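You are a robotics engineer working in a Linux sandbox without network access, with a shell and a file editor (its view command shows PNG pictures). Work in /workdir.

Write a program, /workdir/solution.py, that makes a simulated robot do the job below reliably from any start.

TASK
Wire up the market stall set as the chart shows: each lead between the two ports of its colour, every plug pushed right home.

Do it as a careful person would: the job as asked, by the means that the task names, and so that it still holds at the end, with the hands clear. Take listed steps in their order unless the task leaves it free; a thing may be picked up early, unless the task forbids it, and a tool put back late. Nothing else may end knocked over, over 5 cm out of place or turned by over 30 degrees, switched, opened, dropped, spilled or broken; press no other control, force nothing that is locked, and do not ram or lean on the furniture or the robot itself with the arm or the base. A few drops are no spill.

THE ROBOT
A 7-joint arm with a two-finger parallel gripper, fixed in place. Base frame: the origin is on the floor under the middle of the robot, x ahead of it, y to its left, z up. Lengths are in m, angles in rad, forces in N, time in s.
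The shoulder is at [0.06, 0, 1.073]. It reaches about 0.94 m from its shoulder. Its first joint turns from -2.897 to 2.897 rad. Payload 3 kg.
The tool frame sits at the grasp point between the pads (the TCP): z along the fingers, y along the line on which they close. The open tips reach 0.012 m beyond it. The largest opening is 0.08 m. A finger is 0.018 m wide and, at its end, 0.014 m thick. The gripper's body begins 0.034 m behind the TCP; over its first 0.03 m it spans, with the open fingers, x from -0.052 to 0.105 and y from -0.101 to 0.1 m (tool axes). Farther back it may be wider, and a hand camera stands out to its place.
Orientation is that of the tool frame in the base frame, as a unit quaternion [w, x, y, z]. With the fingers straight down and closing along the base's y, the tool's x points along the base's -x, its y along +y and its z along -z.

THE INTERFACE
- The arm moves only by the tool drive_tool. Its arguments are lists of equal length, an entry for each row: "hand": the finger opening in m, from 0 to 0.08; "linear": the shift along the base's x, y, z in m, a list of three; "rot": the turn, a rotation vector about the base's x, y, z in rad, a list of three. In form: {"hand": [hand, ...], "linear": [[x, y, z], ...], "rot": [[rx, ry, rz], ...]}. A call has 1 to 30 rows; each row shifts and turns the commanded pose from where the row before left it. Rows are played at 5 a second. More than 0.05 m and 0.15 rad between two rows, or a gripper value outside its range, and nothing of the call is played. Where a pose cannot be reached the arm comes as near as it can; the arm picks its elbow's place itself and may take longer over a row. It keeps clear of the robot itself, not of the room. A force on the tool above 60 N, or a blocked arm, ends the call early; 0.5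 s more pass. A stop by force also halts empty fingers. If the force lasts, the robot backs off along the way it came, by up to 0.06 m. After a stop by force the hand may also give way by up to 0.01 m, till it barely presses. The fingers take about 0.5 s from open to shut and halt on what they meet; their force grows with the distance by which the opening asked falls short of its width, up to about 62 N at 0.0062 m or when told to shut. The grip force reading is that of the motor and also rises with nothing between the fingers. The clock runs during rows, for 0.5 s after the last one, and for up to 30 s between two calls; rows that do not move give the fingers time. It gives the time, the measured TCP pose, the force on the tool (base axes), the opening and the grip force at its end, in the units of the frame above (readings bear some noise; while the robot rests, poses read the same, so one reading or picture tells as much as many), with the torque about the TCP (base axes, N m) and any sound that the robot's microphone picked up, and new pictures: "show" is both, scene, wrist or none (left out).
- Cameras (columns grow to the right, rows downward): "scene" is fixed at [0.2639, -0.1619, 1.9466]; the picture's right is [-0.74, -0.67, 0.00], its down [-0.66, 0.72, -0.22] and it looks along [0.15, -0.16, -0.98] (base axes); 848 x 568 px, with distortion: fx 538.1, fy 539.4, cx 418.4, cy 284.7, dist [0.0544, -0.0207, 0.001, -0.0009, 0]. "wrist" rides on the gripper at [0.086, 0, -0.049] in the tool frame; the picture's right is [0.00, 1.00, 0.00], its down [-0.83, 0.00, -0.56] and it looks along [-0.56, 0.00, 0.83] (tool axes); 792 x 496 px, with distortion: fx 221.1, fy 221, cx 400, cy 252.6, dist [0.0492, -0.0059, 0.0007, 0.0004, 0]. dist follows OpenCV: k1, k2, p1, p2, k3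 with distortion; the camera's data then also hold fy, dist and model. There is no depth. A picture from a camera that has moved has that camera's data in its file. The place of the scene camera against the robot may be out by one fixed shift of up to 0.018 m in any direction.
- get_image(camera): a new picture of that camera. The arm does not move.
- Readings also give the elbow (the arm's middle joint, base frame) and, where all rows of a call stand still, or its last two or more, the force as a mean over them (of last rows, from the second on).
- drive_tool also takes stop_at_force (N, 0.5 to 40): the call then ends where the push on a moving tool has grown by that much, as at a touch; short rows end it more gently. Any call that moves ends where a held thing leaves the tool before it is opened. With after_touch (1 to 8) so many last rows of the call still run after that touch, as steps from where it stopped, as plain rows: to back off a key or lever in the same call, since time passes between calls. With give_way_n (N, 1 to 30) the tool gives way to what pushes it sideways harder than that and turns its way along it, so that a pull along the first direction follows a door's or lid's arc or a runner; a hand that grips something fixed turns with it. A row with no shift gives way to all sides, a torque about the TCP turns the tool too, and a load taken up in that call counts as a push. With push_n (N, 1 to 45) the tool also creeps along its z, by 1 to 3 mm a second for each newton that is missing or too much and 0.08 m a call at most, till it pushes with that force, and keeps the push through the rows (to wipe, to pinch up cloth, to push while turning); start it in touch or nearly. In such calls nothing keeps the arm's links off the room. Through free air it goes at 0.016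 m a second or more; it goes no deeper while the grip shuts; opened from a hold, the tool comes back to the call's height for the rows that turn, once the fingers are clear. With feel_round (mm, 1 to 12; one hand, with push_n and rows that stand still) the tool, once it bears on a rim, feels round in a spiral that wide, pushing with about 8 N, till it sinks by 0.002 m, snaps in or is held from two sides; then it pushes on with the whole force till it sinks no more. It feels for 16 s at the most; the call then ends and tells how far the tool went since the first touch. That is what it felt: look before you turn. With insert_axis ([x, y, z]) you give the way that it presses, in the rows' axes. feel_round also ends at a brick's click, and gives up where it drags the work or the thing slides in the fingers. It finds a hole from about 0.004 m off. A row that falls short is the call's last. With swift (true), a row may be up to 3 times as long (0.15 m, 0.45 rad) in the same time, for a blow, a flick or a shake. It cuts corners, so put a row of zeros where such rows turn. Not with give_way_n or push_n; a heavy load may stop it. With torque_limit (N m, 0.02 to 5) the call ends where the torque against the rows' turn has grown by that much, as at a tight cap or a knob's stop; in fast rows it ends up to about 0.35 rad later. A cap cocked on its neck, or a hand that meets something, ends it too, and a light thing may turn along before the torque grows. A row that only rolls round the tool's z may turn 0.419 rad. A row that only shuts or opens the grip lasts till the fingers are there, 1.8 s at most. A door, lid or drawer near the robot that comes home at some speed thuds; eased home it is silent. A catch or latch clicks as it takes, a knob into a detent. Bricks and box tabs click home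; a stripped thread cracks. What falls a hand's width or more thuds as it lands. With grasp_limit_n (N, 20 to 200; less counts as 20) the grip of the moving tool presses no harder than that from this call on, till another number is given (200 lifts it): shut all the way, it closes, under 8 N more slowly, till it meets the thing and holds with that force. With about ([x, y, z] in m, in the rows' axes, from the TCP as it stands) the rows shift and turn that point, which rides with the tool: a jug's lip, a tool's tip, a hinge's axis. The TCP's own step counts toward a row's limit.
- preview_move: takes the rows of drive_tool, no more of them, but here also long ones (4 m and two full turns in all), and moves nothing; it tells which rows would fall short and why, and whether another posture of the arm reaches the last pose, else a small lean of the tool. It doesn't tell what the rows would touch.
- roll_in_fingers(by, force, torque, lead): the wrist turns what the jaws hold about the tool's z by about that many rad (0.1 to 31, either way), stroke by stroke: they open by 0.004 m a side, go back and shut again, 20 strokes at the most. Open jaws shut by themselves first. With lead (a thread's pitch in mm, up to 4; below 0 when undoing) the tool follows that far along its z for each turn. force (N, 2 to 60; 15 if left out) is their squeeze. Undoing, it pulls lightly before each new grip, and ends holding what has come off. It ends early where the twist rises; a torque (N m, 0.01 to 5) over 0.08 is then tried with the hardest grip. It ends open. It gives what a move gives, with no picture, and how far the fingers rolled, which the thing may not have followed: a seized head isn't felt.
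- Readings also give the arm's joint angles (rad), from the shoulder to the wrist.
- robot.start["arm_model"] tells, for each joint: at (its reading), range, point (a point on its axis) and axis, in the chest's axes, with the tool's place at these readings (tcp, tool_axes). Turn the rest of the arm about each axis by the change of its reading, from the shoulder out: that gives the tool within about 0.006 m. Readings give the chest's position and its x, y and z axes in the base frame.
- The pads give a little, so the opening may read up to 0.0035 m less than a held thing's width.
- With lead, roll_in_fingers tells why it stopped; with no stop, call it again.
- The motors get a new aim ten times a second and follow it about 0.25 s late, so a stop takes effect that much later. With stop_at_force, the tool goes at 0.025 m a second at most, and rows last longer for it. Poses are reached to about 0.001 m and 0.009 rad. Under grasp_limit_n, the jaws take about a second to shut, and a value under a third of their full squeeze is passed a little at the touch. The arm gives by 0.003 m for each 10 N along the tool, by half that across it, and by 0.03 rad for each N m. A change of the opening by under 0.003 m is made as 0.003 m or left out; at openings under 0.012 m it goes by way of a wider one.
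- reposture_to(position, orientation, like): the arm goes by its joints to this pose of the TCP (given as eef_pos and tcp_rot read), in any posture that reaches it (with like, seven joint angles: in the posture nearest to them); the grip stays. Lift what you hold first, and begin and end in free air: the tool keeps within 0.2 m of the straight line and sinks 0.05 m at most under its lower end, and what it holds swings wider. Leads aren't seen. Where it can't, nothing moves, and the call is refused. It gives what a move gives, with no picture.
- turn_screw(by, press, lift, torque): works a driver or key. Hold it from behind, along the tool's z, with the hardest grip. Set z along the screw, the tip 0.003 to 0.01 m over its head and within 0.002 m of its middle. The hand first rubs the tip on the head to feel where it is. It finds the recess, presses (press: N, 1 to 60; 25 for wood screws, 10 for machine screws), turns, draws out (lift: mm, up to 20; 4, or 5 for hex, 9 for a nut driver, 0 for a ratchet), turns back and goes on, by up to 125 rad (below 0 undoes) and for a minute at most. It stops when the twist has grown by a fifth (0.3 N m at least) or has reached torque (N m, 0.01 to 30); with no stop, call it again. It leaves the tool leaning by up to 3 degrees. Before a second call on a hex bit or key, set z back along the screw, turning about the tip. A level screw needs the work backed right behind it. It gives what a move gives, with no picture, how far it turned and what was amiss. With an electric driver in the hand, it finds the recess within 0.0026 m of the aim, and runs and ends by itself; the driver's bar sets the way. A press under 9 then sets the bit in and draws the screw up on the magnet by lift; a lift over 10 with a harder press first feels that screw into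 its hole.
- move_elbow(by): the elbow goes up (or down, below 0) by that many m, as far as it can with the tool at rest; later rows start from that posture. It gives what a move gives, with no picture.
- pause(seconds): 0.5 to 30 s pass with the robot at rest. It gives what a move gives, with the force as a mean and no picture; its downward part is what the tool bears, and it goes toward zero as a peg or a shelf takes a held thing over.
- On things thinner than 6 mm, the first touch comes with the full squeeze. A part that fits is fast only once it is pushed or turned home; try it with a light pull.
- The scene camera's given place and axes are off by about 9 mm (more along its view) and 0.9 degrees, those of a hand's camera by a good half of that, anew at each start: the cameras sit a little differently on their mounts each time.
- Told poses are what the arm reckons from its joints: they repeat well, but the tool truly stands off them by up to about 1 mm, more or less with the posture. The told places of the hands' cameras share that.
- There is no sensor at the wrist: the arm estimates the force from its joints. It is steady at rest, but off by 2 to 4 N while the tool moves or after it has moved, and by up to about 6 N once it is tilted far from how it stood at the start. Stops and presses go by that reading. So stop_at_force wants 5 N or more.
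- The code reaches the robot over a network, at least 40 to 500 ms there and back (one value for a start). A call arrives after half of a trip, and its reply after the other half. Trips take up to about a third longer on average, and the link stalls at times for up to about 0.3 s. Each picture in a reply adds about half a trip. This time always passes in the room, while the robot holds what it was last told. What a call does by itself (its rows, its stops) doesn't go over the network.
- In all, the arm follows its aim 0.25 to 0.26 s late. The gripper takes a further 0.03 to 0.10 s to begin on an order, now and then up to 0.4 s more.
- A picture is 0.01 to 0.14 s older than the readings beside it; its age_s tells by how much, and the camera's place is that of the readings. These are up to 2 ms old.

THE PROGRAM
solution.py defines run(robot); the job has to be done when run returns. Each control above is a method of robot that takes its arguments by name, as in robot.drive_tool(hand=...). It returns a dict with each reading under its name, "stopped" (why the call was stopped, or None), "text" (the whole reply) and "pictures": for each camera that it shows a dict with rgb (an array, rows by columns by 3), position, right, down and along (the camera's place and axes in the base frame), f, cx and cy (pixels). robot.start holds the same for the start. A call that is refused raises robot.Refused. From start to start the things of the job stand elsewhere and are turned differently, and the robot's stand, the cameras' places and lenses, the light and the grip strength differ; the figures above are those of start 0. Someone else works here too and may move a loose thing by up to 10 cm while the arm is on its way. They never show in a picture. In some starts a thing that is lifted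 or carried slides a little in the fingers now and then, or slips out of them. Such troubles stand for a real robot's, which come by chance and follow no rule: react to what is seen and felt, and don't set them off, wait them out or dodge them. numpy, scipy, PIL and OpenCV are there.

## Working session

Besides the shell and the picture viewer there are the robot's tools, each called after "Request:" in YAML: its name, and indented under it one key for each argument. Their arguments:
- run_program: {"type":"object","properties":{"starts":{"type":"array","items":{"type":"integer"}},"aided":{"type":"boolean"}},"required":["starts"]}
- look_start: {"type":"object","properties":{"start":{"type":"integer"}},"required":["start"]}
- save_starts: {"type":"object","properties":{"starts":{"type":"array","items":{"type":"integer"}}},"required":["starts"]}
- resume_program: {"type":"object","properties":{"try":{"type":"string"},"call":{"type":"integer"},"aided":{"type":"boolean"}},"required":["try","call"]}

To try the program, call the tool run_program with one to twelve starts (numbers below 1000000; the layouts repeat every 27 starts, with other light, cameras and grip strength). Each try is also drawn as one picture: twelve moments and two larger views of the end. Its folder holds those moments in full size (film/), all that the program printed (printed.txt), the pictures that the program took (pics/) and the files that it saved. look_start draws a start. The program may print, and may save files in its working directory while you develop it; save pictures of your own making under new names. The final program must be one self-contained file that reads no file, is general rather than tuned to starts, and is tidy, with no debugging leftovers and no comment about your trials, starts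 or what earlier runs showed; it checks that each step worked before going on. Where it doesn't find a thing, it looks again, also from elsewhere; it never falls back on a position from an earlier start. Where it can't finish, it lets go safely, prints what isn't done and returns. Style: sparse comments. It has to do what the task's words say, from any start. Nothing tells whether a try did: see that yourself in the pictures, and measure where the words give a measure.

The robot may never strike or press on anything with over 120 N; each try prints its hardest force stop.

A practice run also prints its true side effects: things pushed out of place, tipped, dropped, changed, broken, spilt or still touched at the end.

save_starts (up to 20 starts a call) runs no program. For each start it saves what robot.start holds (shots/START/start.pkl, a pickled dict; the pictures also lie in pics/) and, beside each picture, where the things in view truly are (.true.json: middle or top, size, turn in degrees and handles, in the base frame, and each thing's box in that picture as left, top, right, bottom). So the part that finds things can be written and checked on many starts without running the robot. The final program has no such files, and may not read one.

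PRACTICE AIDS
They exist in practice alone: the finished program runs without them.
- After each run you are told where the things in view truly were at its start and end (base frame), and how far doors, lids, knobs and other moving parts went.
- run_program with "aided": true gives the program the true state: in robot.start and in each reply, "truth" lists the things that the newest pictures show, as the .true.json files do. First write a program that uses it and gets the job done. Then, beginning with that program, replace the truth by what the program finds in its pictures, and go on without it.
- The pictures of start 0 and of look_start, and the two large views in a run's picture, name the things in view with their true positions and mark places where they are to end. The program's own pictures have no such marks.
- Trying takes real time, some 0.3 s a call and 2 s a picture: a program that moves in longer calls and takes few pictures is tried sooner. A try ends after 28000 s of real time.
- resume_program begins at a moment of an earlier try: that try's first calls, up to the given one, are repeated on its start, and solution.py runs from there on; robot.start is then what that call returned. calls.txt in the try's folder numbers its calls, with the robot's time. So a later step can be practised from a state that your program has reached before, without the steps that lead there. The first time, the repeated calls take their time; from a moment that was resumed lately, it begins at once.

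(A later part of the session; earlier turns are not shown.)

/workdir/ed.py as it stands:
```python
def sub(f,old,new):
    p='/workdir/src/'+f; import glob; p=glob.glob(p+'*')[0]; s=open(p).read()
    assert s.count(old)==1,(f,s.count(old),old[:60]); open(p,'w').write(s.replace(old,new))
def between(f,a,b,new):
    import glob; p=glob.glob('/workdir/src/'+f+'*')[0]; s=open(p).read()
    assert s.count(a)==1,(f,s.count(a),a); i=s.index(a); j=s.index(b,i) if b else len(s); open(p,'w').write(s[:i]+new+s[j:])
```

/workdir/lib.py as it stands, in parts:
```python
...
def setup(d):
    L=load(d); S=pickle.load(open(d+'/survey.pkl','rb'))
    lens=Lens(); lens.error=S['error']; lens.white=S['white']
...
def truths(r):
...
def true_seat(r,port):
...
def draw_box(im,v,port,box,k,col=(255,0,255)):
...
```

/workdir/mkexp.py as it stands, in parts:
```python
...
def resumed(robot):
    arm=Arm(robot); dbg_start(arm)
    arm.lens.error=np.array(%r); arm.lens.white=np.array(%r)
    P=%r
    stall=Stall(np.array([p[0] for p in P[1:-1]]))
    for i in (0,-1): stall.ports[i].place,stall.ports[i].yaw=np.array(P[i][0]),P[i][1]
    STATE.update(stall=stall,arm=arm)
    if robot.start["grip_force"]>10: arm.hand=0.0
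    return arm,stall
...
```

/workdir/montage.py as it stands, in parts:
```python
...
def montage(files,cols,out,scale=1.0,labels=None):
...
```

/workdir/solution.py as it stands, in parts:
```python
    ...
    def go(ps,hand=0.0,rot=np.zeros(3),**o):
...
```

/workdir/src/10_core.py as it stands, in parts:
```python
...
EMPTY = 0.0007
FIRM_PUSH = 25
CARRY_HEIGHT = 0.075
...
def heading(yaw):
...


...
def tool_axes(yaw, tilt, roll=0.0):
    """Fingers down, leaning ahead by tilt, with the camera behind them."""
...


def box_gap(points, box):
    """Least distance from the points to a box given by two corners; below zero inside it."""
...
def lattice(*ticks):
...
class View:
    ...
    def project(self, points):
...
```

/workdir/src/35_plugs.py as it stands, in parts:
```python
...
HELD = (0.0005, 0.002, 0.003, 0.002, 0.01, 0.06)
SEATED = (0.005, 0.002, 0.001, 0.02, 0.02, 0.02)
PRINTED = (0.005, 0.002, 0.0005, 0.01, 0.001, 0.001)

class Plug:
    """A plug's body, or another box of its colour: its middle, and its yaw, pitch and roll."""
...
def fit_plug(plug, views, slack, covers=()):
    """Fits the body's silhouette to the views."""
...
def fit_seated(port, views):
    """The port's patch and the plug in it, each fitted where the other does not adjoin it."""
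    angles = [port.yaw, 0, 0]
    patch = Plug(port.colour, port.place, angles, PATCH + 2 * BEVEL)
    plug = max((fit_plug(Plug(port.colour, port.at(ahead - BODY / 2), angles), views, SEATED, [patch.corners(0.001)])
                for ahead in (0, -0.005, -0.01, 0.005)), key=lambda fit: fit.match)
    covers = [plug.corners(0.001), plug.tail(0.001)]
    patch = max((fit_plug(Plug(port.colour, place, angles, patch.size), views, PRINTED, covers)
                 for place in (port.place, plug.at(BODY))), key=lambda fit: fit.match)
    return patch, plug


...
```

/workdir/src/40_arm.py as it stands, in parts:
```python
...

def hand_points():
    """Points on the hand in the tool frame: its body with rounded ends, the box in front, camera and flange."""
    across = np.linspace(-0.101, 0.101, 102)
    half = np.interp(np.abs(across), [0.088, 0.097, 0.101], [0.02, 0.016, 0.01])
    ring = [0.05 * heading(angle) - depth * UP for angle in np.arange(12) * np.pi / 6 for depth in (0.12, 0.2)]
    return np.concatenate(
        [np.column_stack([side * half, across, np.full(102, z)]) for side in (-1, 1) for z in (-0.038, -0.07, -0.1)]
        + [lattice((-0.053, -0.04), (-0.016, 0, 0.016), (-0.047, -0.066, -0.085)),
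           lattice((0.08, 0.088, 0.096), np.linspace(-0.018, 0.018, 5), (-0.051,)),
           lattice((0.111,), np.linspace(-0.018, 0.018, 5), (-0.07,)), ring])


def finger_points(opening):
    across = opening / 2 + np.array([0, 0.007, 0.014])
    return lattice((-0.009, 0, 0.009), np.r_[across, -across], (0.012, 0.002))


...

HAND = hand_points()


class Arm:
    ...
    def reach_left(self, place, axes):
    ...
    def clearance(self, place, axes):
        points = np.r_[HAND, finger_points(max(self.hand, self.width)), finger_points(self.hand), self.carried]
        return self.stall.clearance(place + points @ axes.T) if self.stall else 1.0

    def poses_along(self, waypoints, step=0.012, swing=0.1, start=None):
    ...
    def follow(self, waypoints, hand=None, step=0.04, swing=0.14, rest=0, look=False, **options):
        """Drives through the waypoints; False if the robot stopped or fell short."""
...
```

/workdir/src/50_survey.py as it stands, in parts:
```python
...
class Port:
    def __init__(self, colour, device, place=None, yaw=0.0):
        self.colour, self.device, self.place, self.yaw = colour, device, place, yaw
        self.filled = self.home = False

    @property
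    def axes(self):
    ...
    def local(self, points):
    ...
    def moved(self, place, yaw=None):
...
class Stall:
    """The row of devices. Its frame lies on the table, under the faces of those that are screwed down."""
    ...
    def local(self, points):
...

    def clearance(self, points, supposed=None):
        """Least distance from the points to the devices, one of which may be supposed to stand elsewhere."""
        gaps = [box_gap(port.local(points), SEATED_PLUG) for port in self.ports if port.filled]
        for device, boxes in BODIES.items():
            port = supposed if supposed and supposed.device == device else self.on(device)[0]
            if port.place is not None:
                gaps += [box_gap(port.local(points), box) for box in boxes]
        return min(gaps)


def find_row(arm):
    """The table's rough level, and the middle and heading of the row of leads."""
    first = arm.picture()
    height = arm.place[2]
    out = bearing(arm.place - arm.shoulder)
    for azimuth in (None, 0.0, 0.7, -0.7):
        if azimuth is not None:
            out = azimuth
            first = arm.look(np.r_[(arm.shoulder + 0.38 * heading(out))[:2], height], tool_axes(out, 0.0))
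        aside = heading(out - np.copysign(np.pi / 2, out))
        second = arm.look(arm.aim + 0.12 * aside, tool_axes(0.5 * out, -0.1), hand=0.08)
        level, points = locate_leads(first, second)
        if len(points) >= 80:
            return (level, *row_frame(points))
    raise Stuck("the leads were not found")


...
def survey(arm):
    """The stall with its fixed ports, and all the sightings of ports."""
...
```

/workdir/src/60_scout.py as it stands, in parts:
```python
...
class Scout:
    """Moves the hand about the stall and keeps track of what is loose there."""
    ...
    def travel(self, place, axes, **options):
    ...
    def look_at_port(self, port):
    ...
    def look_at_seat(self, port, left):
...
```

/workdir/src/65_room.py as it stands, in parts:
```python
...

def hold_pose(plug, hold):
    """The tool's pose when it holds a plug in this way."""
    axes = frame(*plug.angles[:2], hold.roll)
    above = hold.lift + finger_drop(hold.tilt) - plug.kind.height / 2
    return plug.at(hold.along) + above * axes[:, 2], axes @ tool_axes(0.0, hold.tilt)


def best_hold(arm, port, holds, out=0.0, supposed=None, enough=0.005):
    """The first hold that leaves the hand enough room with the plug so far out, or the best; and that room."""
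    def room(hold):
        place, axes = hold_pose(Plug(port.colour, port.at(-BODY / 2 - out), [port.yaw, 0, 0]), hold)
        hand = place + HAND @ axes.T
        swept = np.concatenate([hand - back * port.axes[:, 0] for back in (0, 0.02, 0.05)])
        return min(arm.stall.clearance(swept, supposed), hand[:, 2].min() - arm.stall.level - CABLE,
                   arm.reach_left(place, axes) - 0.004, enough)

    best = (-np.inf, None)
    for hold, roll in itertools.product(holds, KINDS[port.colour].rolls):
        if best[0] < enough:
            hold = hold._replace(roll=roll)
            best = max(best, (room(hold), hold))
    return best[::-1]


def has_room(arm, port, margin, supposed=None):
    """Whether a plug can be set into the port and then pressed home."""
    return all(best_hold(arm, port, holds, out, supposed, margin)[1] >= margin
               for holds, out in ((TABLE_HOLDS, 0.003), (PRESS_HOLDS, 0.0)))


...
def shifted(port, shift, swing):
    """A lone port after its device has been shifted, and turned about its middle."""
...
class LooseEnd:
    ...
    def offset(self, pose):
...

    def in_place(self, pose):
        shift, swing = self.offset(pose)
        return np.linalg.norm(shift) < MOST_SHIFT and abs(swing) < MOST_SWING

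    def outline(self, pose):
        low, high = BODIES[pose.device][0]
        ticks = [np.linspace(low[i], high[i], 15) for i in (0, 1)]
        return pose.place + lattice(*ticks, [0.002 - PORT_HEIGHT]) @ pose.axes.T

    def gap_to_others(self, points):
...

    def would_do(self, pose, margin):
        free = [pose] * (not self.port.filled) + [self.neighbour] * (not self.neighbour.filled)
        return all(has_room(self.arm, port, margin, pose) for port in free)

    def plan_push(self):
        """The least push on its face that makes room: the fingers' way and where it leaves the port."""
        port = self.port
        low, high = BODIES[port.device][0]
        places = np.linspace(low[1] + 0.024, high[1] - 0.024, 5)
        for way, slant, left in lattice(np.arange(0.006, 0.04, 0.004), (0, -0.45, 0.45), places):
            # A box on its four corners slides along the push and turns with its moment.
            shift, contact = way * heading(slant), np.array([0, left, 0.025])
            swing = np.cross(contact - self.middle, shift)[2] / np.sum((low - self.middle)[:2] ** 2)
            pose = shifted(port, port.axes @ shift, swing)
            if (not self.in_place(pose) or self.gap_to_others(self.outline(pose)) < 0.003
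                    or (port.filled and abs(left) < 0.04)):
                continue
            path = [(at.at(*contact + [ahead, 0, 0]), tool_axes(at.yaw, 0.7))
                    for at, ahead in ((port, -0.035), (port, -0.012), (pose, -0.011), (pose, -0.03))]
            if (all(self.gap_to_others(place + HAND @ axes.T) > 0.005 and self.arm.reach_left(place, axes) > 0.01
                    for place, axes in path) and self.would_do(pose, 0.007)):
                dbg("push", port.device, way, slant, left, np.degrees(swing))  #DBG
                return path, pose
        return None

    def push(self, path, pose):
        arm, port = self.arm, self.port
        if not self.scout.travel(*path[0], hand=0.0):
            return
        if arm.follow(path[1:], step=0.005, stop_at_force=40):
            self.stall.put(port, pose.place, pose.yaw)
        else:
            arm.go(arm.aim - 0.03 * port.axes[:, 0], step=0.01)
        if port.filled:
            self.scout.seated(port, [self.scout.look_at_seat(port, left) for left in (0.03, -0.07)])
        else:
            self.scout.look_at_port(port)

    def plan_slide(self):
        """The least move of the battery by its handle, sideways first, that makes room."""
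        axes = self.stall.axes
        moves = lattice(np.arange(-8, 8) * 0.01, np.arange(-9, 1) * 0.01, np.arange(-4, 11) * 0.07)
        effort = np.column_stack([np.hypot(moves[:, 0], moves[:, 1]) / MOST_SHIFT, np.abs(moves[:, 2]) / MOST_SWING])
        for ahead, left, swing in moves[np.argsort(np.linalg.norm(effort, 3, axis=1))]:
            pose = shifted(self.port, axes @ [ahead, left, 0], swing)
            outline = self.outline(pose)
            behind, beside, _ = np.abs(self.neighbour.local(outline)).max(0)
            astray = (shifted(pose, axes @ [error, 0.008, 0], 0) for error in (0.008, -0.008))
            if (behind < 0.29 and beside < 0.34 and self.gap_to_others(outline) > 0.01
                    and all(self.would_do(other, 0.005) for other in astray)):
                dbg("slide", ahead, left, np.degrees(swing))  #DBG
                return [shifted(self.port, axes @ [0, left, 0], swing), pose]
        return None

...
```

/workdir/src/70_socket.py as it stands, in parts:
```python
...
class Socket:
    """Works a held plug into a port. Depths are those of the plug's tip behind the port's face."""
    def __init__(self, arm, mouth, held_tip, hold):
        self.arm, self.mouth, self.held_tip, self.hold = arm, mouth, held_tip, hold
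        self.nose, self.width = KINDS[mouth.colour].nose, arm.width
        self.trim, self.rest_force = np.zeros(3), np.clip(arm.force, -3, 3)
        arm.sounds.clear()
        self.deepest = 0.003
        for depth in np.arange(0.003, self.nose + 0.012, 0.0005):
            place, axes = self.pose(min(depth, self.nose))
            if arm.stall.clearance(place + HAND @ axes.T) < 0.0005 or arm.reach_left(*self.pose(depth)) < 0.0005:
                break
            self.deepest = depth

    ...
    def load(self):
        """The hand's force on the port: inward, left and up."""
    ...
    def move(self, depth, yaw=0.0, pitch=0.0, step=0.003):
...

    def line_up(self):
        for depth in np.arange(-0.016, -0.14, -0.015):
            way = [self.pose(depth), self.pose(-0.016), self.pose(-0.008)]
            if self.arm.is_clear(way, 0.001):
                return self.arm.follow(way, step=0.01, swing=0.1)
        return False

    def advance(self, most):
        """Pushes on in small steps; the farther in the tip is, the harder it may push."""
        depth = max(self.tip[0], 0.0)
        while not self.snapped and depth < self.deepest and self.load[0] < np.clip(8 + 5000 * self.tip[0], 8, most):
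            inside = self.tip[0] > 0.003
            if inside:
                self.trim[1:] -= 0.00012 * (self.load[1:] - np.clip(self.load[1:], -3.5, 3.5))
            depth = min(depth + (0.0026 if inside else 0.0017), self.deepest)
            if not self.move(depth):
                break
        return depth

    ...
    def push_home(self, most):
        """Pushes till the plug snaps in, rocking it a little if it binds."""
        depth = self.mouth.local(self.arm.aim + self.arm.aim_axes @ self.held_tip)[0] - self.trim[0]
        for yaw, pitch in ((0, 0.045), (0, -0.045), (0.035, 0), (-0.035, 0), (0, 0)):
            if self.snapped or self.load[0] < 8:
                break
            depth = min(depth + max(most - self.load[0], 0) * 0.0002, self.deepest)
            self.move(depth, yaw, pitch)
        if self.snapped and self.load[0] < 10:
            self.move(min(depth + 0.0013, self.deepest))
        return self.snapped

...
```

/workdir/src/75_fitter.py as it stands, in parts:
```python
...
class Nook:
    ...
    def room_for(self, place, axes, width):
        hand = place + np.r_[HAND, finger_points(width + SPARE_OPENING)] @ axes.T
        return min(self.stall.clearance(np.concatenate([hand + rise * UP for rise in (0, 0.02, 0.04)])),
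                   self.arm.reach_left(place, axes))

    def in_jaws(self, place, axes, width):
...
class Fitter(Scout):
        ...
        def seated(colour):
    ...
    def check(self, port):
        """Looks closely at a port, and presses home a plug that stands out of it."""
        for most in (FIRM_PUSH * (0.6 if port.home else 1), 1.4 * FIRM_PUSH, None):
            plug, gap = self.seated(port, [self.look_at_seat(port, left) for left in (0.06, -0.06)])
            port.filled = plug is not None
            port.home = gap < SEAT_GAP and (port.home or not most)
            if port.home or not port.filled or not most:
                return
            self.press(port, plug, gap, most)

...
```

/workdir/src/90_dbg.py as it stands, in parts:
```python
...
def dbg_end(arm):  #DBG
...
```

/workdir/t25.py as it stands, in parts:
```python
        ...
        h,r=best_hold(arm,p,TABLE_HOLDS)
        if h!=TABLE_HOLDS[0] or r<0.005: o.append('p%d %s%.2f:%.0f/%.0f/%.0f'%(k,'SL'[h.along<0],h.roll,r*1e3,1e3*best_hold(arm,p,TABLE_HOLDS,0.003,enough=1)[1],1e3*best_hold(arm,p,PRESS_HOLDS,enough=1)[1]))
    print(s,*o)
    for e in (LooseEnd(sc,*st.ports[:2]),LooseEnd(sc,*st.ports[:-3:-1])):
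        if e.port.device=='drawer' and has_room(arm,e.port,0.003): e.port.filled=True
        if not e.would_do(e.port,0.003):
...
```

```bash
cd /workdir && python - <<'E'
from ed import *
between('40','def hand_points():','def finger_points','''def hand_points():
    """Points on the hand in the tool frame: its body's rounded edges, the box in front, camera and flange."""
    across = np.linspace(-0.101, 0.101, 68)
    half = np.interp(np.abs(across), [0.088, 0.097, 0.101], [0.02, 0.016, 0.01])
    ring = [0.05 * heading(angle) - depth * UP for angle in np.arange(12) * np.pi / 6 for depth in (0.12, 0.2)]
    return np.concatenate(
        [np.column_stack([side * share * half, across, np.full(68, z)])
         for side in (-1, 1) for share, z in ((0.75, -0.034), (1, -0.038), (1, -0.07), (1, -0.1))]
        + [lattice((-0.01, -0.003, 0.003, 0.01), (-0.101, 0.101), np.arange(-0.034, -0.1, -0.005)),
           lattice((-0.053, -0.04), (-0.016, 0, 0.016), (-0.047, -0.066, -0.085)),
           lattice((0.08, 0.088, 0.096), np.linspace(-0.018, 0.018, 5), (-0.051,)),
           lattice((0.111,), np.linspace(-0.018, 0.018, 5), (-0.07,)), ring])


''')
sub('40','HAND = hand_points()\n','HAND = hand_points()\nHAND_BODY = ((-0.018, -0.1, -0.1), (0.018, 0.1, -0.034))\n')
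sub('40','''        points = np.r_[HAND, finger_points(max(self.hand, self.width)), finger_points(self.hand), self.carried]
        return self.stall.clearance(place + points @ axes.T) if self.stall else 1.0
''','''        points = np.r_[HAND, finger_points(max(self.hand, self.width)), finger_points(self.hand), self.carried]
        return self.stall.hand_room([place], axes, points) if self.stall else 1.0
''')
between('50','    def clearance(self, points, supposed=None):','def find_row','''    def boxes(self, supposed=None):
        """What stands in the hand's way, each with the port that fixes it. One device may be supposed elsewhere."""
        yield from ((port, SEATED_PLUG) for port in self.ports if port.filled)
        for device, boxes in BODIES.items():
            port = supposed if supposed and supposed.device == device else self.on(device)[0]
            if port.place is not None:
                yield from ((port, box) for box in boxes)

    def clearance(self, points, supposed=None):
        return min(box_gap(port.local(points), box) for port, box in self.boxes(supposed))

    def hand_room(self, places, axes, points=HAND, supposed=None):
        """Least distance to the devices with the TCP at each of the places."""
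        places, gaps = np.array(places)[:, None], [0.05]
        for port, box in self.boxes(supposed):
            if box_gap(port.local(places - 0.08 * axes[:, 2]), box) < 0.18:
                corners = port.place + lattice(*zip(*box)) @ port.axes.T
                gaps += [box_gap(port.local(places + points @ axes.T), box), box_gap((corners - places) @ axes, HAND_BODY)]
        return min(gaps)


''')
sub('50','''        self.filled = self.home = False
''','''        self.filled = self.home = False
        self.roll = 0.0
''')
sub('65','''        hand = place + HAND @ axes.T
        swept = np.concatenate([hand - back * port.axes[:, 0] for back in (0, 0.02, 0.05)])
        return min(arm.stall.clearance(swept, supposed), hand[:, 2].min() - arm.stall.level - CABLE,
                   arm.reach_left(place, axes) - 0.004, enough)
''','''        way_in = place - np.outer([0, 0.02, 0.05], port.axes[:, 0])
        return min(arm.stall.hand_room(way_in, axes, supposed=supposed), arm.reach_left(place, axes) - 0.004,
                   place[2] + (HAND @ axes[2]).min() - arm.stall.level - CABLE, enough)
''')
sub('65','((TABLE_HOLDS, 0.003), (PRESS_HOLDS, 0.0))','((TABLE_HOLDS, KINDS[port.colour].nose - 0.007), (PRESS_HOLDS, 0.0))')
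sub('75','''        hand = place + np.r_[HAND, finger_points(width + SPARE_OPENING)] @ axes.T
        return min(self.stall.clearance(np.concatenate([hand + rise * UP for rise in (0, 0.02, 0.04)])),
                   self.arm.reach_left(place, axes))
''','''        hand = np.r_[HAND, finger_points(width + SPARE_OPENING)]
        return min(self.stall.hand_room(place + np.outer([0, 0.02, 0.04], UP), axes, hand), self.arm.reach_left(place, axes))
''')
sub('70','arm.stall.clearance(place + HAND @ axes.T) < 0.0005','arm.stall.hand_room([place], axes) < 0.0005')
between('65','    def in_place(self, pose):','    def outline','''    def in_place(self, pose, share=1.0):
        shift, swing = self.offset(pose)
        return np.linalg.norm(shift) < share * MOST_SHIFT and abs(swing) < share * MOST_SWING

''')
between('65','    def would_do(self, pose, margin):','    def plan_slide','''    def would_do(self, pose, margin):
        needed = [pose] * (not self.port.home) + [self.neighbour] * (not self.neighbour.home)
        return all(has_room(self.arm, port, margin, pose) for port in needed)

    def plan_push(self):
        """The least push on its face, with one fingertip, that makes room: the hand's way and the port's new pose."""
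        port, others = self.port, self.port.moved(None)
        low, high = BODIES[port.device][0]
        places = np.linspace(low[1] + 0.02, high[1] - 0.02, 5)
        for way, slant, left in lattice(np.arange(0.006, 0.04, 0.004), (0, -0.45, 0.45), places):
            # A box on its four corners slides along the push and turns with its moment.
            shift, contact = way * heading(slant), np.array([0, left, 0.025])
            swing = np.cross(contact - self.middle, shift)[2] / np.sum((low - self.middle)[:2] ** 2)
            pose = shifted(port, port.axes @ shift, swing)
            if (not self.in_place(pose, 0.9) or self.gap_to_others(self.outline(pose)) < 0.003
                    or (port.filled and abs(left + 0.03) < 0.04 and contact[2] < 0.02)):
                continue
            path = []
            for at, ahead in ((port, -0.02), (port, 0.003), (pose, 0.004), (pose, -0.015)):
                axes = tool_axes(at.yaw + 0.15, 0.75)
                path.append((at.at(*contact + [ahead, 0, 0]) - axes @ FINGERTIP, axes))
            if (all(self.stall.hand_room([place], axes, supposed=others) > 0.005 and self.arm.reach_left(place, axes) > 0.01
                    for place, axes in path) and self.would_do(pose, 0.007)):
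                dbg("push", port.device, way, slant, left, np.degrees(swing))  #DBG
                return path, pose
        return None

    def push(self, path, pose):
        arm, port = self.arm, self.port
        if not self.scout.travel(*path[0], hand=PUSH_OPENING):
            return
        if arm.follow(path[1:], step=0.005, stop_at_force=40):
            self.stall.put(port, pose.place, pose.yaw)
        else:
            arm.go(arm.aim - 0.03 * port.axes[:, 0], step=0.01)
        if port.filled:
            self.scout.seated(port, [self.scout.look_at_seat(port, left) for left in (0.03, -0.07)])
        else:
            self.scout.look_at_port(port)

''')
sub('65','def hold_pose(plug, hold):','''PUSH_OPENING = 0.03
FINGERTIP = np.array([-0.009, -PUSH_OPENING / 2 - 0.012, 0.012])


def hold_pose(plug, hold):''')
E
sed -i 's/e.port.filled=True/e.port.filled=e.port.home=True/; s/TABLE_HOLDS,0.003,/TABLE_HOLDS,KINDS[p.colour].nose-0.007,/' t25.py; time python t25.py
```

```text
0 p9 S0.58:-3/-3/-3
      push battery 0.014 -0.45 -0.103 4.77
       back 0.265 0.27
1
2 p1 L0.00:-0/6/5 p9 S0.58:-10/-9/-10
      push battery 0.03 -0.45 -0.103 10.221
       back 0.259 0.27
3
4 p0 L0.00:-2/3/1
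      no push drawer
5 p9 S0.58:-11/-9/-11
      push battery 0.03 -0.45 -0.103 10.221
       back 0.256 0.268
6 p0 L0.00:5/15/10 p9 S0.45:5/17/14
7 p0 L0.00:5/11/8 p1 L0.00:-5/-1/-2 p9 S0.30:-25/-24/-25
      push drawer 0.01 0.0 -0.05 1.627
       back 0.238 0.251
      no push battery
      slide 0.0 -0.04 32.086
      t 6.350461006164551
8 p0 L0.00:5/10/9 p9 S0.58:-21/-23/-21
      no push battery
      slide 0.0 -0.03 20.054
      t 3.431608200073242
9 p3 L0.00:3/5/8
10 p0 L0.00:-1/5/4 p8 L-0.58:-7/-7/-7
      push battery 0.018 -0.45 -0.103 6.133
       back 0.142 0.166
11
12 p1 L0.00:-4/1/-0
      push drawer 0.006 0.0 -0.05 0.976
       back 0.245 0.25
13
14 p1 L0.00:-2/4/3
15 p0 L0.00:5/10/8
16
17 p0 L0.00:1/5/8 p9 S0.45:5/9/8
18 p0 L0.00:4/7/8
19 p9 S0.58:0/-0/0
      push battery 0.014 -0.45 -0.103 4.77
       back 0.257 0.263
20
21
22 p0 L0.00:5/11/8 p9 S0.58:-3/-4/-3
      push battery 0.018 -0.45 -0.103 6.133
       back 0.247 0.254
23
24 p0 L0.00:5/9/8 p9 S0.45:5/17/14
25
26 p9 L0.58:2/4/2
      push battery 0.014 -0.45 -0.103 4.77
       back 0.256 0.267
real	0m14.647s
user	0m14.425s
sys	0m0.127s
```

```bash
cd /workdir && python - <<'E'
from ed import *
sub('65','''            if (not self.in_place(pose, 0.9) or self.gap_to_others(self.outline(pose)) < 0.003
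                    or (port.filled and abs(left + 0.03) < 0.04 and contact[2] < 0.02)):
''','''            if not self.in_place(pose, 0.9) or self.gap_to_others(self.outline(pose)) < 0.003:
''')
E
sed -i 's/    STATE.update(stall=stall,arm=arm)/    STATE.update(stall=stall,arm=arm); arm.stall=stall/' mkexp.py
python - <<'E'
import glob,pickle
L=[]
for f in sorted(glob.glob('/workdir/runs/025_start7/log[0-9]*.pkl')): L+=pickle.load(open(f,'rb'))
C=[l.split() for l in open('/workdir/runs/025_start7/calls.txt')]
for i in (195,196,197,204,67): print(i,[c[0] for c in C if abs(float(c[1])-L[i]['time'])<0.45])
E
cat > exp6.py <<'E'
def run(robot):
    arm,stall=resumed(robot)
    try:
        port=stall.ports[2]
        tip=(port.at(-0.008)-arm.place)@arm.axes
        s=Socket(arm,port,tip,TABLE_HOLDS[0])
        for left,up in ((0,0),(-1,0),(1,0),(0,1),(0,-1),(-0.5,0.5),(0,0)):
            s.trim=np.array([0,left,up])*0.001
            s.move(-0.003); s.rest_force=arm.force; arm.sounds.clear()
            print('\n',left,up,np.round(s.tip*1e3,1),end=' ')
            for d in np.arange(0.002,0.0125,0.002):
                s.move(d); print('%.1f:%.0f,%.0f,%.0f%s'%(s.tip[0]*1e3,*s.load,'*'*s.snapped),end=' ')
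                if s.load[0]>25 or s.snapped: break
            for d in (0.006,0.003,0,-0.004,-0.008):
                s.move(d); print('<%.0f%s'%(s.load[0],arm.reply.get('heard','')),end=' ')
    finally: dbg_end(arm)
E
python mkexp.py runs/025_start7 exp6.py
```

```text
195 ['204']
196 ['205']
197 ['206']
204 ['213']
67 ['70']
```

Request:
resume_program:
  try: "025_start7"
  call: 205

```text
start 7: the program ran to its end; ended at 452 s after 83 calls; force stops 0; side effects: stall blue lead a is still touched; picture: runs/029_start7/film.png
truly, at the start (base frame, m): orange lead middle [0.673, 0.229, 0.734]; orange plug middle [0.805, 0.24, 0.738], turned -105.0 degrees; orange plug middle [0.772, 0.159, 0.738], turned -101.0 degrees; blue lead middle [0.638, 0.146, 0.735]; blue plug middle [0.756, 0.099, 0.735], turned -132.0 degrees; blue plug middle [0.697, 0.037, 0.736], turned -131.0 degrees; green lead middle [0.595, 0.077, 0.733]; green plug middle [0.678, -0.017, 0.735], turned -159.0 degrees; green plug middle [0.598, -0.048, 0.735], turned -159.0 degrees; yellow lead middle [0.421, -0.128, 0.733]; yellow plug middle [0.539, -0.173, 0.738], turned -131.0 degrees; yellow plug middle [0.484, -0.239, 0.738], turned -134.0 degrees; red lead middle [0.402, -0.15, 0.734]; red plug middle [0.512, -0.206, 0.736], turned -134.0 degrees; red plug middle [0.453, -0.268, 0.736], turned -137.0 degrees
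truly, at the end (base frame, m): orange lead middle [0.703, 0.149, 0.734]; orange plug middle [0.804, 0.237, 0.738], turned -71.0 degrees; orange plug middle [0.832, 0.127, 0.738], turned -78.0 degrees; blue lead middle [0.708, 0.031, 0.75]; blue plug middle [0.834, 0.014, 0.77], turned -123.0 degrees; blue plug middle [0.773, -0.082, 0.77], turned -125.0 degrees; green lead middle [0.594, -0.142, 0.75]; green plug middle [0.738, -0.132, 0.77], turned -125.0 degrees; green plug middle [0.635, -0.279, 0.77], turned -125.0 degrees; yellow lead middle [0.552, -0.213, 0.748]; yellow plug middle [0.705, -0.182, 0.77], turned -124.0 degrees; yellow plug middle [0.577, -0.367, 0.77], turned -125.0 degrees; red lead middle [0.438, -0.412, 0.751]; red plug middle [0.54, -0.415, 0.771], turned -123.0 degrees; red plug middle [0.536, -0.519, 0.77], turned -135.0 degrees; stall till middle [0.824, -0.192, 0.859], turned -125.0 degrees

 0 0 [-3.   0.5 -0.1] 0.5:7,-1,-2 1.6:7,-3,-1 1.6:13,-1,-2 2.9:13,-1,-2 3.4:17,0,-3 3.4:23,2,-4 <7 <-2 <-8 <-21 <-0 
 -1 0 [-2.9 -1.1 -0.9] 0.1:8,0,-2 1.2:8,-0,-1 1.3:14,1,-2 2.6:14,-0,-2 3.5:17,1,-3 3.5:24,3,-4 <8 <-1 <-10 <-20 <-1 
 1 0 [-3.6  0.9 -0.2] -0.8:7,0,-3 -0.8:13,2,-4 -0.4:18,4,-5 -0.5:21,6,-5 -0.4:28,7,-7 <18 <9 <-1 <-1 <-2 
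 0 1 [-3.  -0.   0.6] 0.1:5,1,2 1.6:8,1,2 1.6:14,2,1 2.8:16,4,1 3.3:20,4,0 3.4:26,6,-1 <7 <2 <-8 <-21 <1 
 0 -1 [-3.1 -0.3 -1.4] 0.1:6,-0,-1 1.1:8,0,-1 1.1:14,3,-2 1.2:20,5,-3 1.2:23,5,-3 3.8:23,6,-1 <1 <-9 <-16 <-28 <1 
 -0.5 0.5 [-3.4 -0.4  0.1] 0.2:6,1,-0 1.0:9,2,0 2.0:13,3,-0 1.9:19,4,-2 2.0:25,6,-4 4.8:20,5,-5 <-3snap <-10 <-19 <-31 <-25 
 0 0 [-2.8 -0.1  0.1] 0.5:4,-1,-1 1.1:9,2,-3 1.1:14,4,-4 2.4:15,5,-3 4.4:14,5,-4 7.2:13,4,-3* <-7 <-14 <-23 <-35 <-29
```

```bash
cd /workdir && python - <<'E'
from ed import *
sub('10','FIRM_PUSH = 25','FIRM_PUSH = 34')
sub('70','''            inside = self.tip[0] > 0.003
            if inside:
                self.trim[1:] -= 0.00012 * (self.load[1:] - np.clip(self.load[1:], -3.5, 3.5))
''','''            inside = self.tip[0] > 0.003
            if inside:
                self.give_way()
''')
sub('70','''    def line_up(self):''','''    def give_way(self):
        self.trim[1:] -= 0.00012 * (self.load[1:] - np.clip(self.load[1:], -3, 3))

    def line_up(self):''')
sub('70','((0, 0.045), (0, -0.045), (0.035, 0), (-0.035, 0), (0, 0))','((0, -0.07), (0, 0.045), (0.035, 0), (-0.035, 0), (0, 0))')
sub('70','''            depth = min(depth + max(most - self.load[0], 0) * 0.0002, self.deepest)
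''','''            self.give_way()
            depth = min(depth + max(most - self.load[0], 0) * 0.0002, self.deepest)
''')
sub('75','(FIRM_PUSH * (0.6 if port.home else 1), 1.4 * FIRM_PUSH, None)','(FIRM_PUSH * (0.45 if port.home else 1), 1.3 * FIRM_PUSH, None)')
E
cat > t31.py <<'E'
from lib import *
import lib
def trial(d,k,pairs,roll,pose=None):
    L,lens,st=setup('runs/'+d); port=st.ports[k]; port.roll=roll
    if pose: port.place,port.yaw=st.at(pose[0]/1e3,pose[1]/1e3,0.04),st.yaw+np.radians(pose[2])
    sc=Scout(None,st); lib.dbg=lambda *a: print(*a,end=' ')
    for pr in pairs:
        V=[View(L[i]['pictures']['wrist'],lens) for i in pr]
        plug,gap=sc.seated(port,V); ts=true_seat(L[pr[0]],port)
        print(d,pr,plug and np.round(np.degrees(plug.angles)),'portyaw %.1f'%np.degrees(port.yaw),ts and (np.round(ts[0]*1e3,1),ts[1]['yaw']+90),[(np.round(port.local(np.array(x['centre']))*1e3,1).tolist(),x['yaw']+90) for x in truths(L[pr[0]]) if port.device in x['name']][:1])
if __name__=='__main__':
    import re
    for d,k,roll,pose,lo,hi in (('025_start7',9,0.58,(46.4,-353,-10.4),340,440),('025_start10',8,-0.58,None,290,302),('025_start17',9,0.45,None,220,230)):
        pairs=[];P=[]
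        for l in open('runs/%s/dbg.txt'%d):
            m=re.match(r'   #(\d+) .* P ',l)
            if m: P.append(int(m.group(1))); fresh=1
            elif l.startswith('  seat red') and lo<P[-1]<hi and P[-1]-P[-2]==1 and P[-2:] not in pairs: pairs.append(P[-2:])
        trial(d,k,pairs,roll,pose)
E
python t31.py
```

```text
  seat red 2.8 m0.82 0.99 [-2.8  0.   0.5] 025_start7 [342, 343] [-45.   0.  -0.] portyaw -45.3 (array([-1.4,  0.4, -0.4]), -45.0) [([99.3, -41.4, 43.6], -46.0)]
  seat red 3.7 m0.94 1.00 [-3.4  0.9 -0.7] 025_start7 [344, 345] [-45.   0.   0.] portyaw -45.3 (array([-1.4,  0.4, -0.4]), -45.0) [([99.3, -41.4, 43.6], -46.0)]
  seat red 3.7 m0.97 1.00 [-2.3  0.8  0.5] 025_start7 [356, 357] [-45.   0.   0.] portyaw -45.3 (array([1.4, 0.4, 0.6]), -47.0) [([100.8, -41.4, 43.6], -46.0)]
  seat red 4.4 m0.93 1.00 [-4.4  0.5  0.7] 025_start7 [375, 376] [-45.   0.   0.] portyaw -45.3 (array([-0.5,  0.5,  0.6]), -47.0) [([98.2, -43.4, 43.6], -47.0)]
  seat red 0.0 m0.00 0.00 [0. 0. 0.] 025_start7 [381, 382] None portyaw -45.3 (array([-0.5,  0.5,  0.6]), -47.0) []
  seat red 3.0 m0.89 0.99 [-2.8  0.8  0.2] 025_start7 [383, 384] [-45.   0.   0.] portyaw -45.3 (array([-0.5,  0.5,  0.6]), -47.0) [([98.2, -43.4, 43.6], -47.0)]
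  seat red 3.1 m0.88 0.99 [-2.8  0.8  0.3] 025_start7 [391, 392] [-45.   0.   0.] portyaw -45.3 (array([-0.5,  0.5,  0.6]), -47.0) [([98.2, -43.4, 43.6], -47.0)]
  seat red 2.7 m0.93 0.99 [-2.4  1.6 -0. ] 025_start7 [399, 400] [-45.   0.   0.] portyaw -45.3 (array([-0.5,  0.5,  0.6]), -48.0) [([98.2, -43.4, 43.6], -47.0)]
  seat red 0.0 m0.00 0.00 [0. 0. 0.] 025_start7 [405, 406] None portyaw -45.3 (array([-0.5,  0.5,  0.6]), -48.0) []
  seat red 2.6 m0.95 0.99 [-2.6  1.7 -0. ] 025_start7 [407, 408] [-45.   0.   0.] portyaw -45.3 (array([-0.5,  0.5,  0.6]), -48.0) [([98.2, -43.4, 43.6], -47.0)]
  seat red 2.4 m0.96 0.98 [-2.4  0.6  0.2] 025_start7 [425, 426] [-45.   0.   0.] portyaw -45.3 (array([-0.8, -0.1, -0.4]), -46.0) [([97.9, -44.0, 43.6], -48.0)]
  seat red 3.3 m0.89 0.98 [-2.9  0.9 -0.1] 025_start7 [433, 434] [-45.   0.   0.] portyaw -45.3 (array([-0.1,  0.6, -0.4]), -47.0) [([97.9, -44.0, 43.6], -48.0)]
  seat red 6.2 m0.74 0.98 [-5.6  1.5  1. ] 025_start10 [295, 296] [-8.  0.  0.] portyaw -8.2 (array([-3.3,  2.4,  2.4]), -8.0) []
  seat red 6.2 m0.72 0.98 [-5.7  1.6  1. ] 025_start10 [297, 298] [-8.  0.  0.] portyaw -8.2 (array([-3.3,  2.4,  2.4]), -8.0) []
  seat red 5.5 m0.74 0.99 [-5.4  1.6  1.1] 025_start10 [299, 300] [-8.  0.  0.] portyaw -8.2 (array([-3.3,  2.4,  2.4]), -8.0) []
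  seat red 0.0 m0.00 0.00 [0. 0. 0.] 025_start17 [227, 228] None portyaw -9.6 (array([ 0. , -0.2, -0.2]), -10.0) []
```

```bash
cd /workdir && cat > t32.py <<'E'
from lib import *
ims=[];lab=[]
for d,k,roll,pose,prs in (('025_start7',9,0.58,(46.4,-353,-10.4),[(344,345),(407,408)]),('025_start10',8,-0.58,None,[(295,296)])):
    L,lens,st=setup('runs/'+d); port=st.ports[k]; port.roll=roll
    if pose: port.place,port.yaw=st.at(pose[0]/1e3,pose[1]/1e3,0.04),st.yaw+np.radians(pose[2])
    sc=Scout(None,st)
    for pr in prs:
        V=[View(L[i]['pictures']['wrist'],lens) for i in pr]
        sc.seated(port,V); print(sc.seated(port,V)[1]); patch,plug=fit_seated(port,V); print(plug.match,np.degrees(plug.angles),np.degrees(patch.angles),plug.grown,patch.grown)
        for v,i in zip(V,pr):
            K=5; c=v.project(port.at(-0.014)).astype(int); im=cv2.resize(v.rgb,None,fx=K,fy=K,interpolation=cv2.INTER_CUBIC)
            for o,col in ((patch,(0,255,255)),(plug,(255,255,0))): draw_box(im,v,o,(-o.size/2+BEVEL,o.size/2-BEVEL),K,col)
            ims.append(im[max(c[1]-45,0)*K:(c[1]+45)*K,max(c[0]-50,0)*K:(c[0]+50)*K][::-1,::-1,::-1].copy()); lab.append(i)
montage(ims,3,'viz/a.png',1.0,labels=lab)
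E
python t32.py
```

```text
0.0034244114918873703
0.9047619047619048 [-44.7598   0.0225   0.4437] [-45.4983   0.0012   0.0004] -0.0005757340745938523 0.00019547438937524822
0.0025988735252781415
0.9473684210526315 [-44.8498   0.0624   0.3437] [-45.6996   0.0018   0.0017] -0.0006761917914884512 0.00017347543417797973
0.006154798314257454
0.7428571428571429 [-7.9961  0.1849  0.0248] [-8.3359 -0.0015  0.0004] -0.000739193302240441 -0.00025219784396246476
```

View /workdir/viz/a.png

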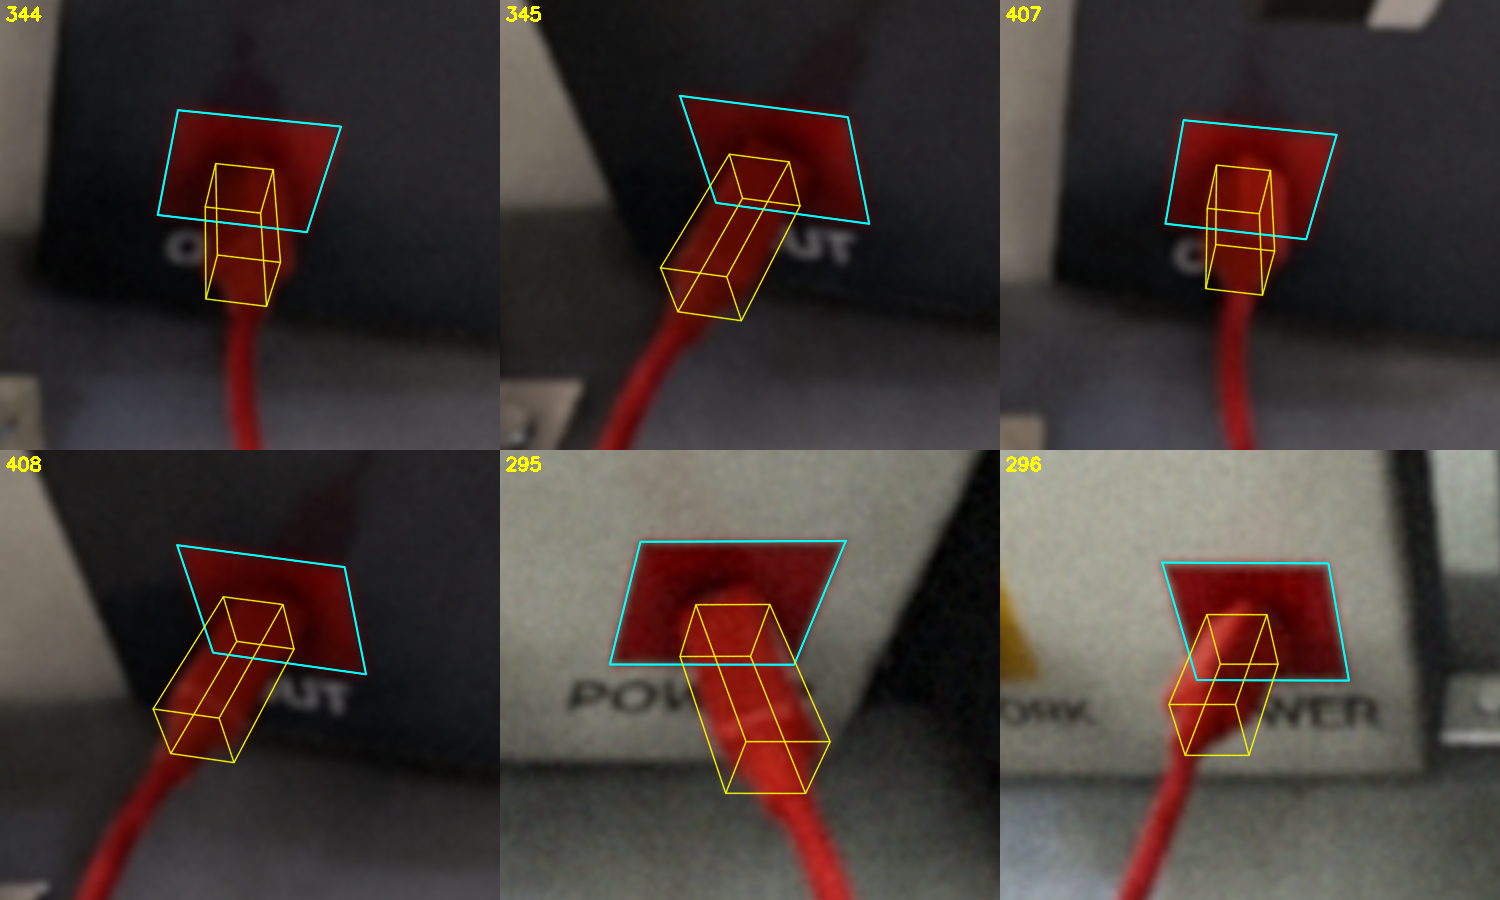

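```bash
cd /workdir && python - <<'E'
from ed import *
sub('35','SEATED = (0.005, 0.002, 0.001, 0.02, 0.02, 0.02)','SEATED = (0.005, 0.002, 0.001, 0.03, 0.02, 0.05)')
sub('35','PRINTED = (0.005, 0.002, 0.0005, 0.01,','PRINTED = (0.005, 0.002, 0.0005, 0.03,')
sub('35','''    plug = max((fit_plug(Plug(port.colour, port.at(ahead - BODY / 2), angles), views, SEATED, [patch.corners(0.001)])
                for ahead in (0, -0.005, -0.01, 0.005)), key=lambda fit: fit.match)
''','''    guesses = (Plug(port.colour, port.at(ahead - BODY / 2), [port.yaw, 0, port.roll]) for ahead in (0, -0.005, -0.01, 0.005))
    plug = max((fit_plug(guess, views, SEATED, [patch.corners(0.001)]) for guess in guesses), key=lambda fit: fit.match)
''')
sub('65','''    for hold, roll in itertools.product(holds, KINDS[port.colour].rolls):
''','''    for hold, roll in itertools.product(holds, sorted(KINDS[port.colour].rolls, key=lambda roll: abs(roll - port.roll))):
''')
E
python t31.py | cut -c1-150; python t32.py
```

```text
  seat red 3.6 m1.00 1.00 [-3.6  0.2  0.4] 025_start7 [342, 343] [-45.   0.  33.] portyaw -45.3 (array([-1.5,  0.4, -0.4]), -45.0) [([99.3, -41.4, 43.
  seat red 3.5 m0.98 1.00 [-3.2  0.   0.9] 025_start7 [344, 345] [-45.  -0.  37.] portyaw -45.3 (array([-1.5,  0.4, -0.4]), -45.0) [([99.3, -41.4, 43.
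  seat red 1.4 m0.98 1.00 [-0.1  0.3  1.6] 025_start7 [356, 357] [-45.   0.  37.] portyaw -45.3 (array([1.3, 0.4, 0.6]), -47.0) [([100.7, -41.4, 43.6]
  seat red 13.3 m0.73 0.24 [-13.3  -0.4   1. ] 025_start7 [375, 376] [-46.   0.  33.] portyaw -45.3 (array([11.9, -0.2,  0.6]), -47.0) [([110.6, -44.2
  seat red 0.0 m0.00 0.00 [0. 0. 0.] 025_start7 [381, 382] None portyaw -45.3 (array([11.9, -0.2,  0.6]), -47.0) []
  seat red 3.4 m0.63 1.00 [-3.4  0.2 -0.2] 025_start7 [383, 384] [-45.   0.  32.] portyaw -45.3 (array([-0.8,  0.5,  0.6]), -47.0) [([97.9, -43.4, 43.
  seat red 2.3 m0.96 1.00 [-2.2  0.8  1. ] 025_start7 [391, 392] [-45.  -0.  37.] portyaw -45.3 (array([-0.8,  0.5,  0.6]), -47.0) [([97.9, -43.4, 43.
  seat red 0.8 m0.98 1.00 [-0.9  0.8  1.1] 025_start7 [399, 400] [-45.   0.  32.] portyaw -45.3 (array([-0.8,  0.5,  0.6]), -48.0) [([97.9, -43.4, 43.
  seat red 0.0 m0.00 0.00 [0. 0. 0.] 025_start7 [405, 406] None portyaw -45.3 (array([-0.8,  0.5,  0.6]), -48.0) []
  seat red 1.7 m0.96 1.00 [-2.   1.2  1.5] 025_start7 [407, 408] [-45.  -0.  37.] portyaw -45.3 (array([-0.8,  0.5,  0.6]), -48.0) [([97.9, -43.4, 43.
  seat red 1.6 m0.88 1.00 [-1.6  0.2  0.2] 025_start7 [425, 426] [-45.   0.  33.] portyaw -45.3 (array([-0.8, -0.1, -0.4]), -46.0) [([97.9, -44.1, 43.
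  seat red 0.4 m0.98 1.00 [0.  0.9 0.7] 025_start7 [433, 434] [-45.  -0.  36.] portyaw -45.3 (array([-0.1,  0.6, -0.4]), -47.0) [([97.9, -44.1, 43.6],
  seat red 3.6 m0.97 0.98 [-3.1  1.6  2.1] 025_start10 [295, 296] [ -9.   0. -36.] portyaw -8.2 (array([-3.3,  2.4,  2.4]), -8.0) []
  seat red 3.1 m0.97 0.98 [-2.9  1.7  2.3] 025_start10 [297, 298] [ -9.   0. -35.] portyaw -8.2 (array([-3.3,  2.4,  2.4]), -8.0) []
  seat red 3.6 m0.97 1.00 [-3.1  1.7  2.4] 025_start10 [299, 300] [ -9.   0. -35.] portyaw -8.2 (array([-3.3,  2.4,  2.4]), -8.0) []
  seat red 0.0 m0.00 0.00 [0. 0. 0.] 025_start17 [227, 228] None portyaw -9.6 (array([ 0. , -0.2, -0.2]), -10.0) []
0.003463297614126287
0.9827586206896551 [-45.0951  -0.0584  37.1863] [-45.9664   0.0006  -0.0005] 6.403345971542224e-05 0.00019842044829330232
0.0017369216581770576
0.9565217391304348 [-44.7456  -0.0417  36.6981] [-46.6794   0.0008   0.0002] 8.930857610572556e-05 0.00018870881471014694
0.0036358642446443065
0.9655172413793104 [ -9.174    0.4238 -35.6905] [-8.6909 -0.0014 -0.0001] -6.434439164396148e-05 -0.0002604728471170715
```

View /workdir/viz/a.png

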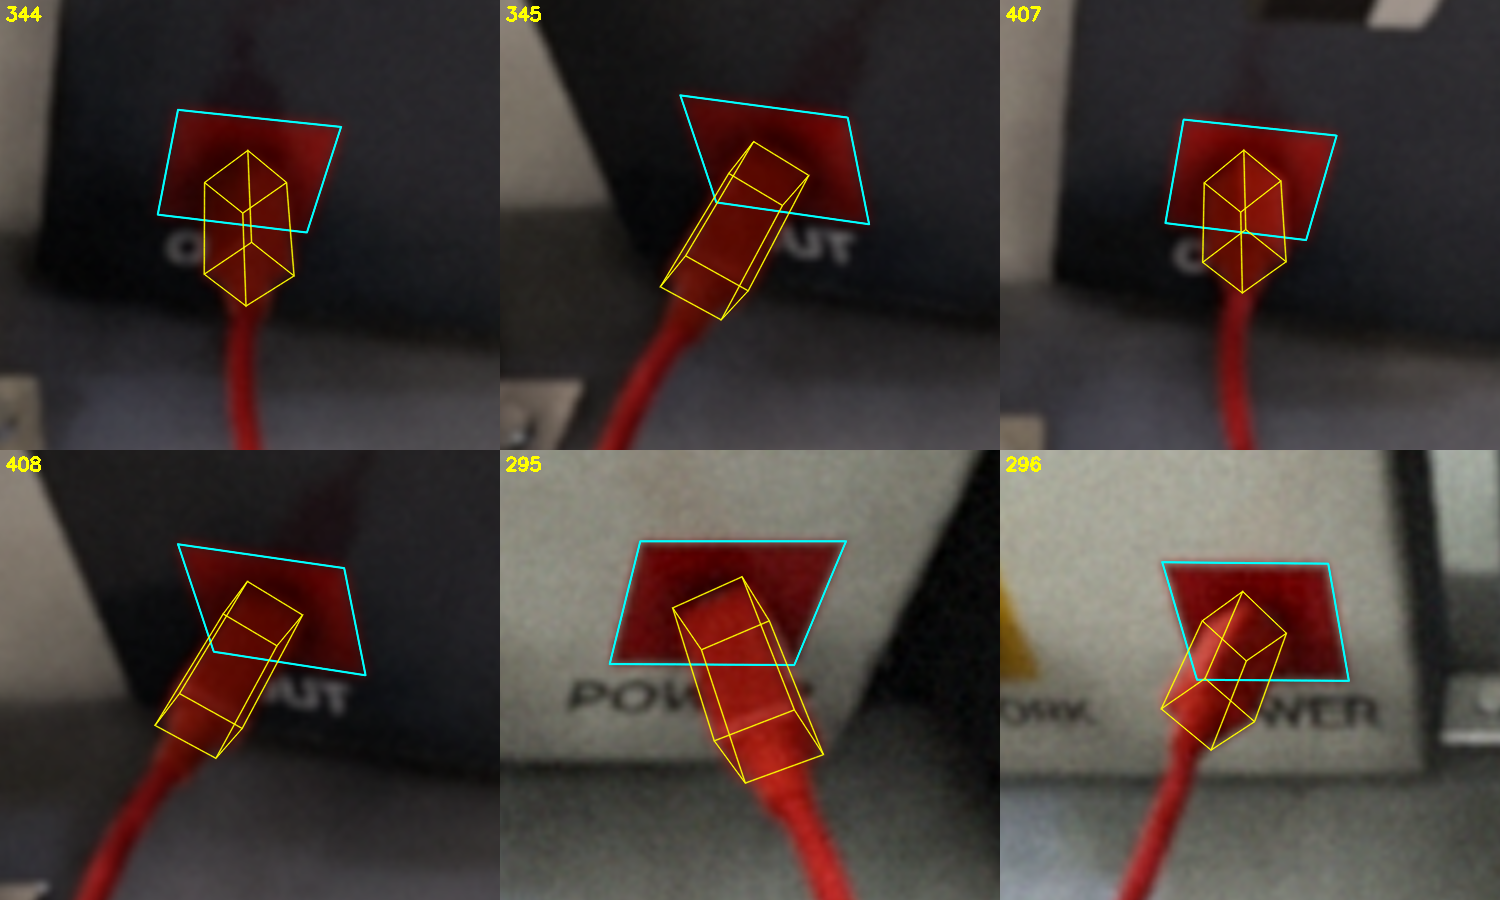

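```bash
cd /workdir && cat > t33.py <<'E'
from lib import *
# true gap of each plug after its snap, fixed devices against the survey, loose ones against the device's middle
MID={'drawer':0.14,'till':0.09,'battery':0.1}
for d in sorted(sum((glob.glob('runs/%s*'%p) for p in sys.argv[1:]),[])):
    L=[]
    for f in sorted(glob.glob(d+'/log[0-9]*.pkl')): L+=pickle.load(open(f,'rb'))
    S=pickle.load(open(d+'/survey.pkl','rb')); st=Stall(np.array([p[1] for p in S['ports'][1:-1]]))
    for i in (0,-1): st.ports[i].place,st.ports[i].yaw=S['ports'][i][1:]
    o=[]
    for k,p in enumerate(st.ports):
        g=[]
        for r in L[::-1]:
            t=true_seat(r,p)
            if not t: continue
            if p.device in MID:
                dev=[x for x in truths(r) if p.device in x['name']]
                if dev: g.append(p.local(np.array(dev[0]['centre']))[0]-MID[p.device]-t[0][0])
            else: g.append(-t[0][0])
            if g: break
        o.append('%s%d:%4.1f'%(p.colour[0],k,g[0]*1e3 if g else np.nan))
    print(d[5:].ljust(12),*o)
E
python t33.py 021 025
```

```text
021_start0   o0: 0.2 o1:-0.1 b2: 0.3 b3: 1.0 g4: 1.1 y5: 1.8 g6: 0.7 y7: 0.5 r8: 0.4 r9: 0.7
021_start2   o0: 0.3 o1: 0.4 b2: 0.8 b3: 0.5 g4: 0.1 y5:-0.3 g6: 0.3 y7: 0.3 r8: 2.4 r9: 0.0
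025_start10  o0: 0.2 o1:-0.0 b2: 0.7 b3: 1.2 g4: 0.6 y5: 0.8 g6: 0.1 y7: 0.5 r8: 3.3 r9: 0.0
025_start17  o0:-0.2 o1: 0.2 b2: 0.0 b3: 0.6 g4: 0.5 y5: 0.4 g6:-0.1 y7: 0.4 r8: 0.6 r9: 0.2
025_start4   o0: 0.8 o1: 0.8 b2: 1.0 b3: 1.0 g4: 1.2 y5: 1.4 g6: 1.4 y7: 1.7 r8: 3.7 r9: 0.3
025_start5   o0: 0.7 o1:-1.6 b2:-1.4 b3:-0.3 g4: 0.4 y5: 0.2 g6:-1.5 y7:-0.2 r8: 0.2 r9:-0.3
025_start7   o0: 0.6 o1: 0.4 b2:-0.3 b3: 0.4 g4: 0.4 y5: 0.7 g6: 0.4 y7:-0.5 r8: 1.0 r9: 1.9
025_start8   o0: 0.9 o1:-0.5 b2:-0.4 b3: 1.2 g4: 1.0 y5: 1.8 g6: 0.3 y7:-0.4 r8:-0.2 r9: 1.2
```

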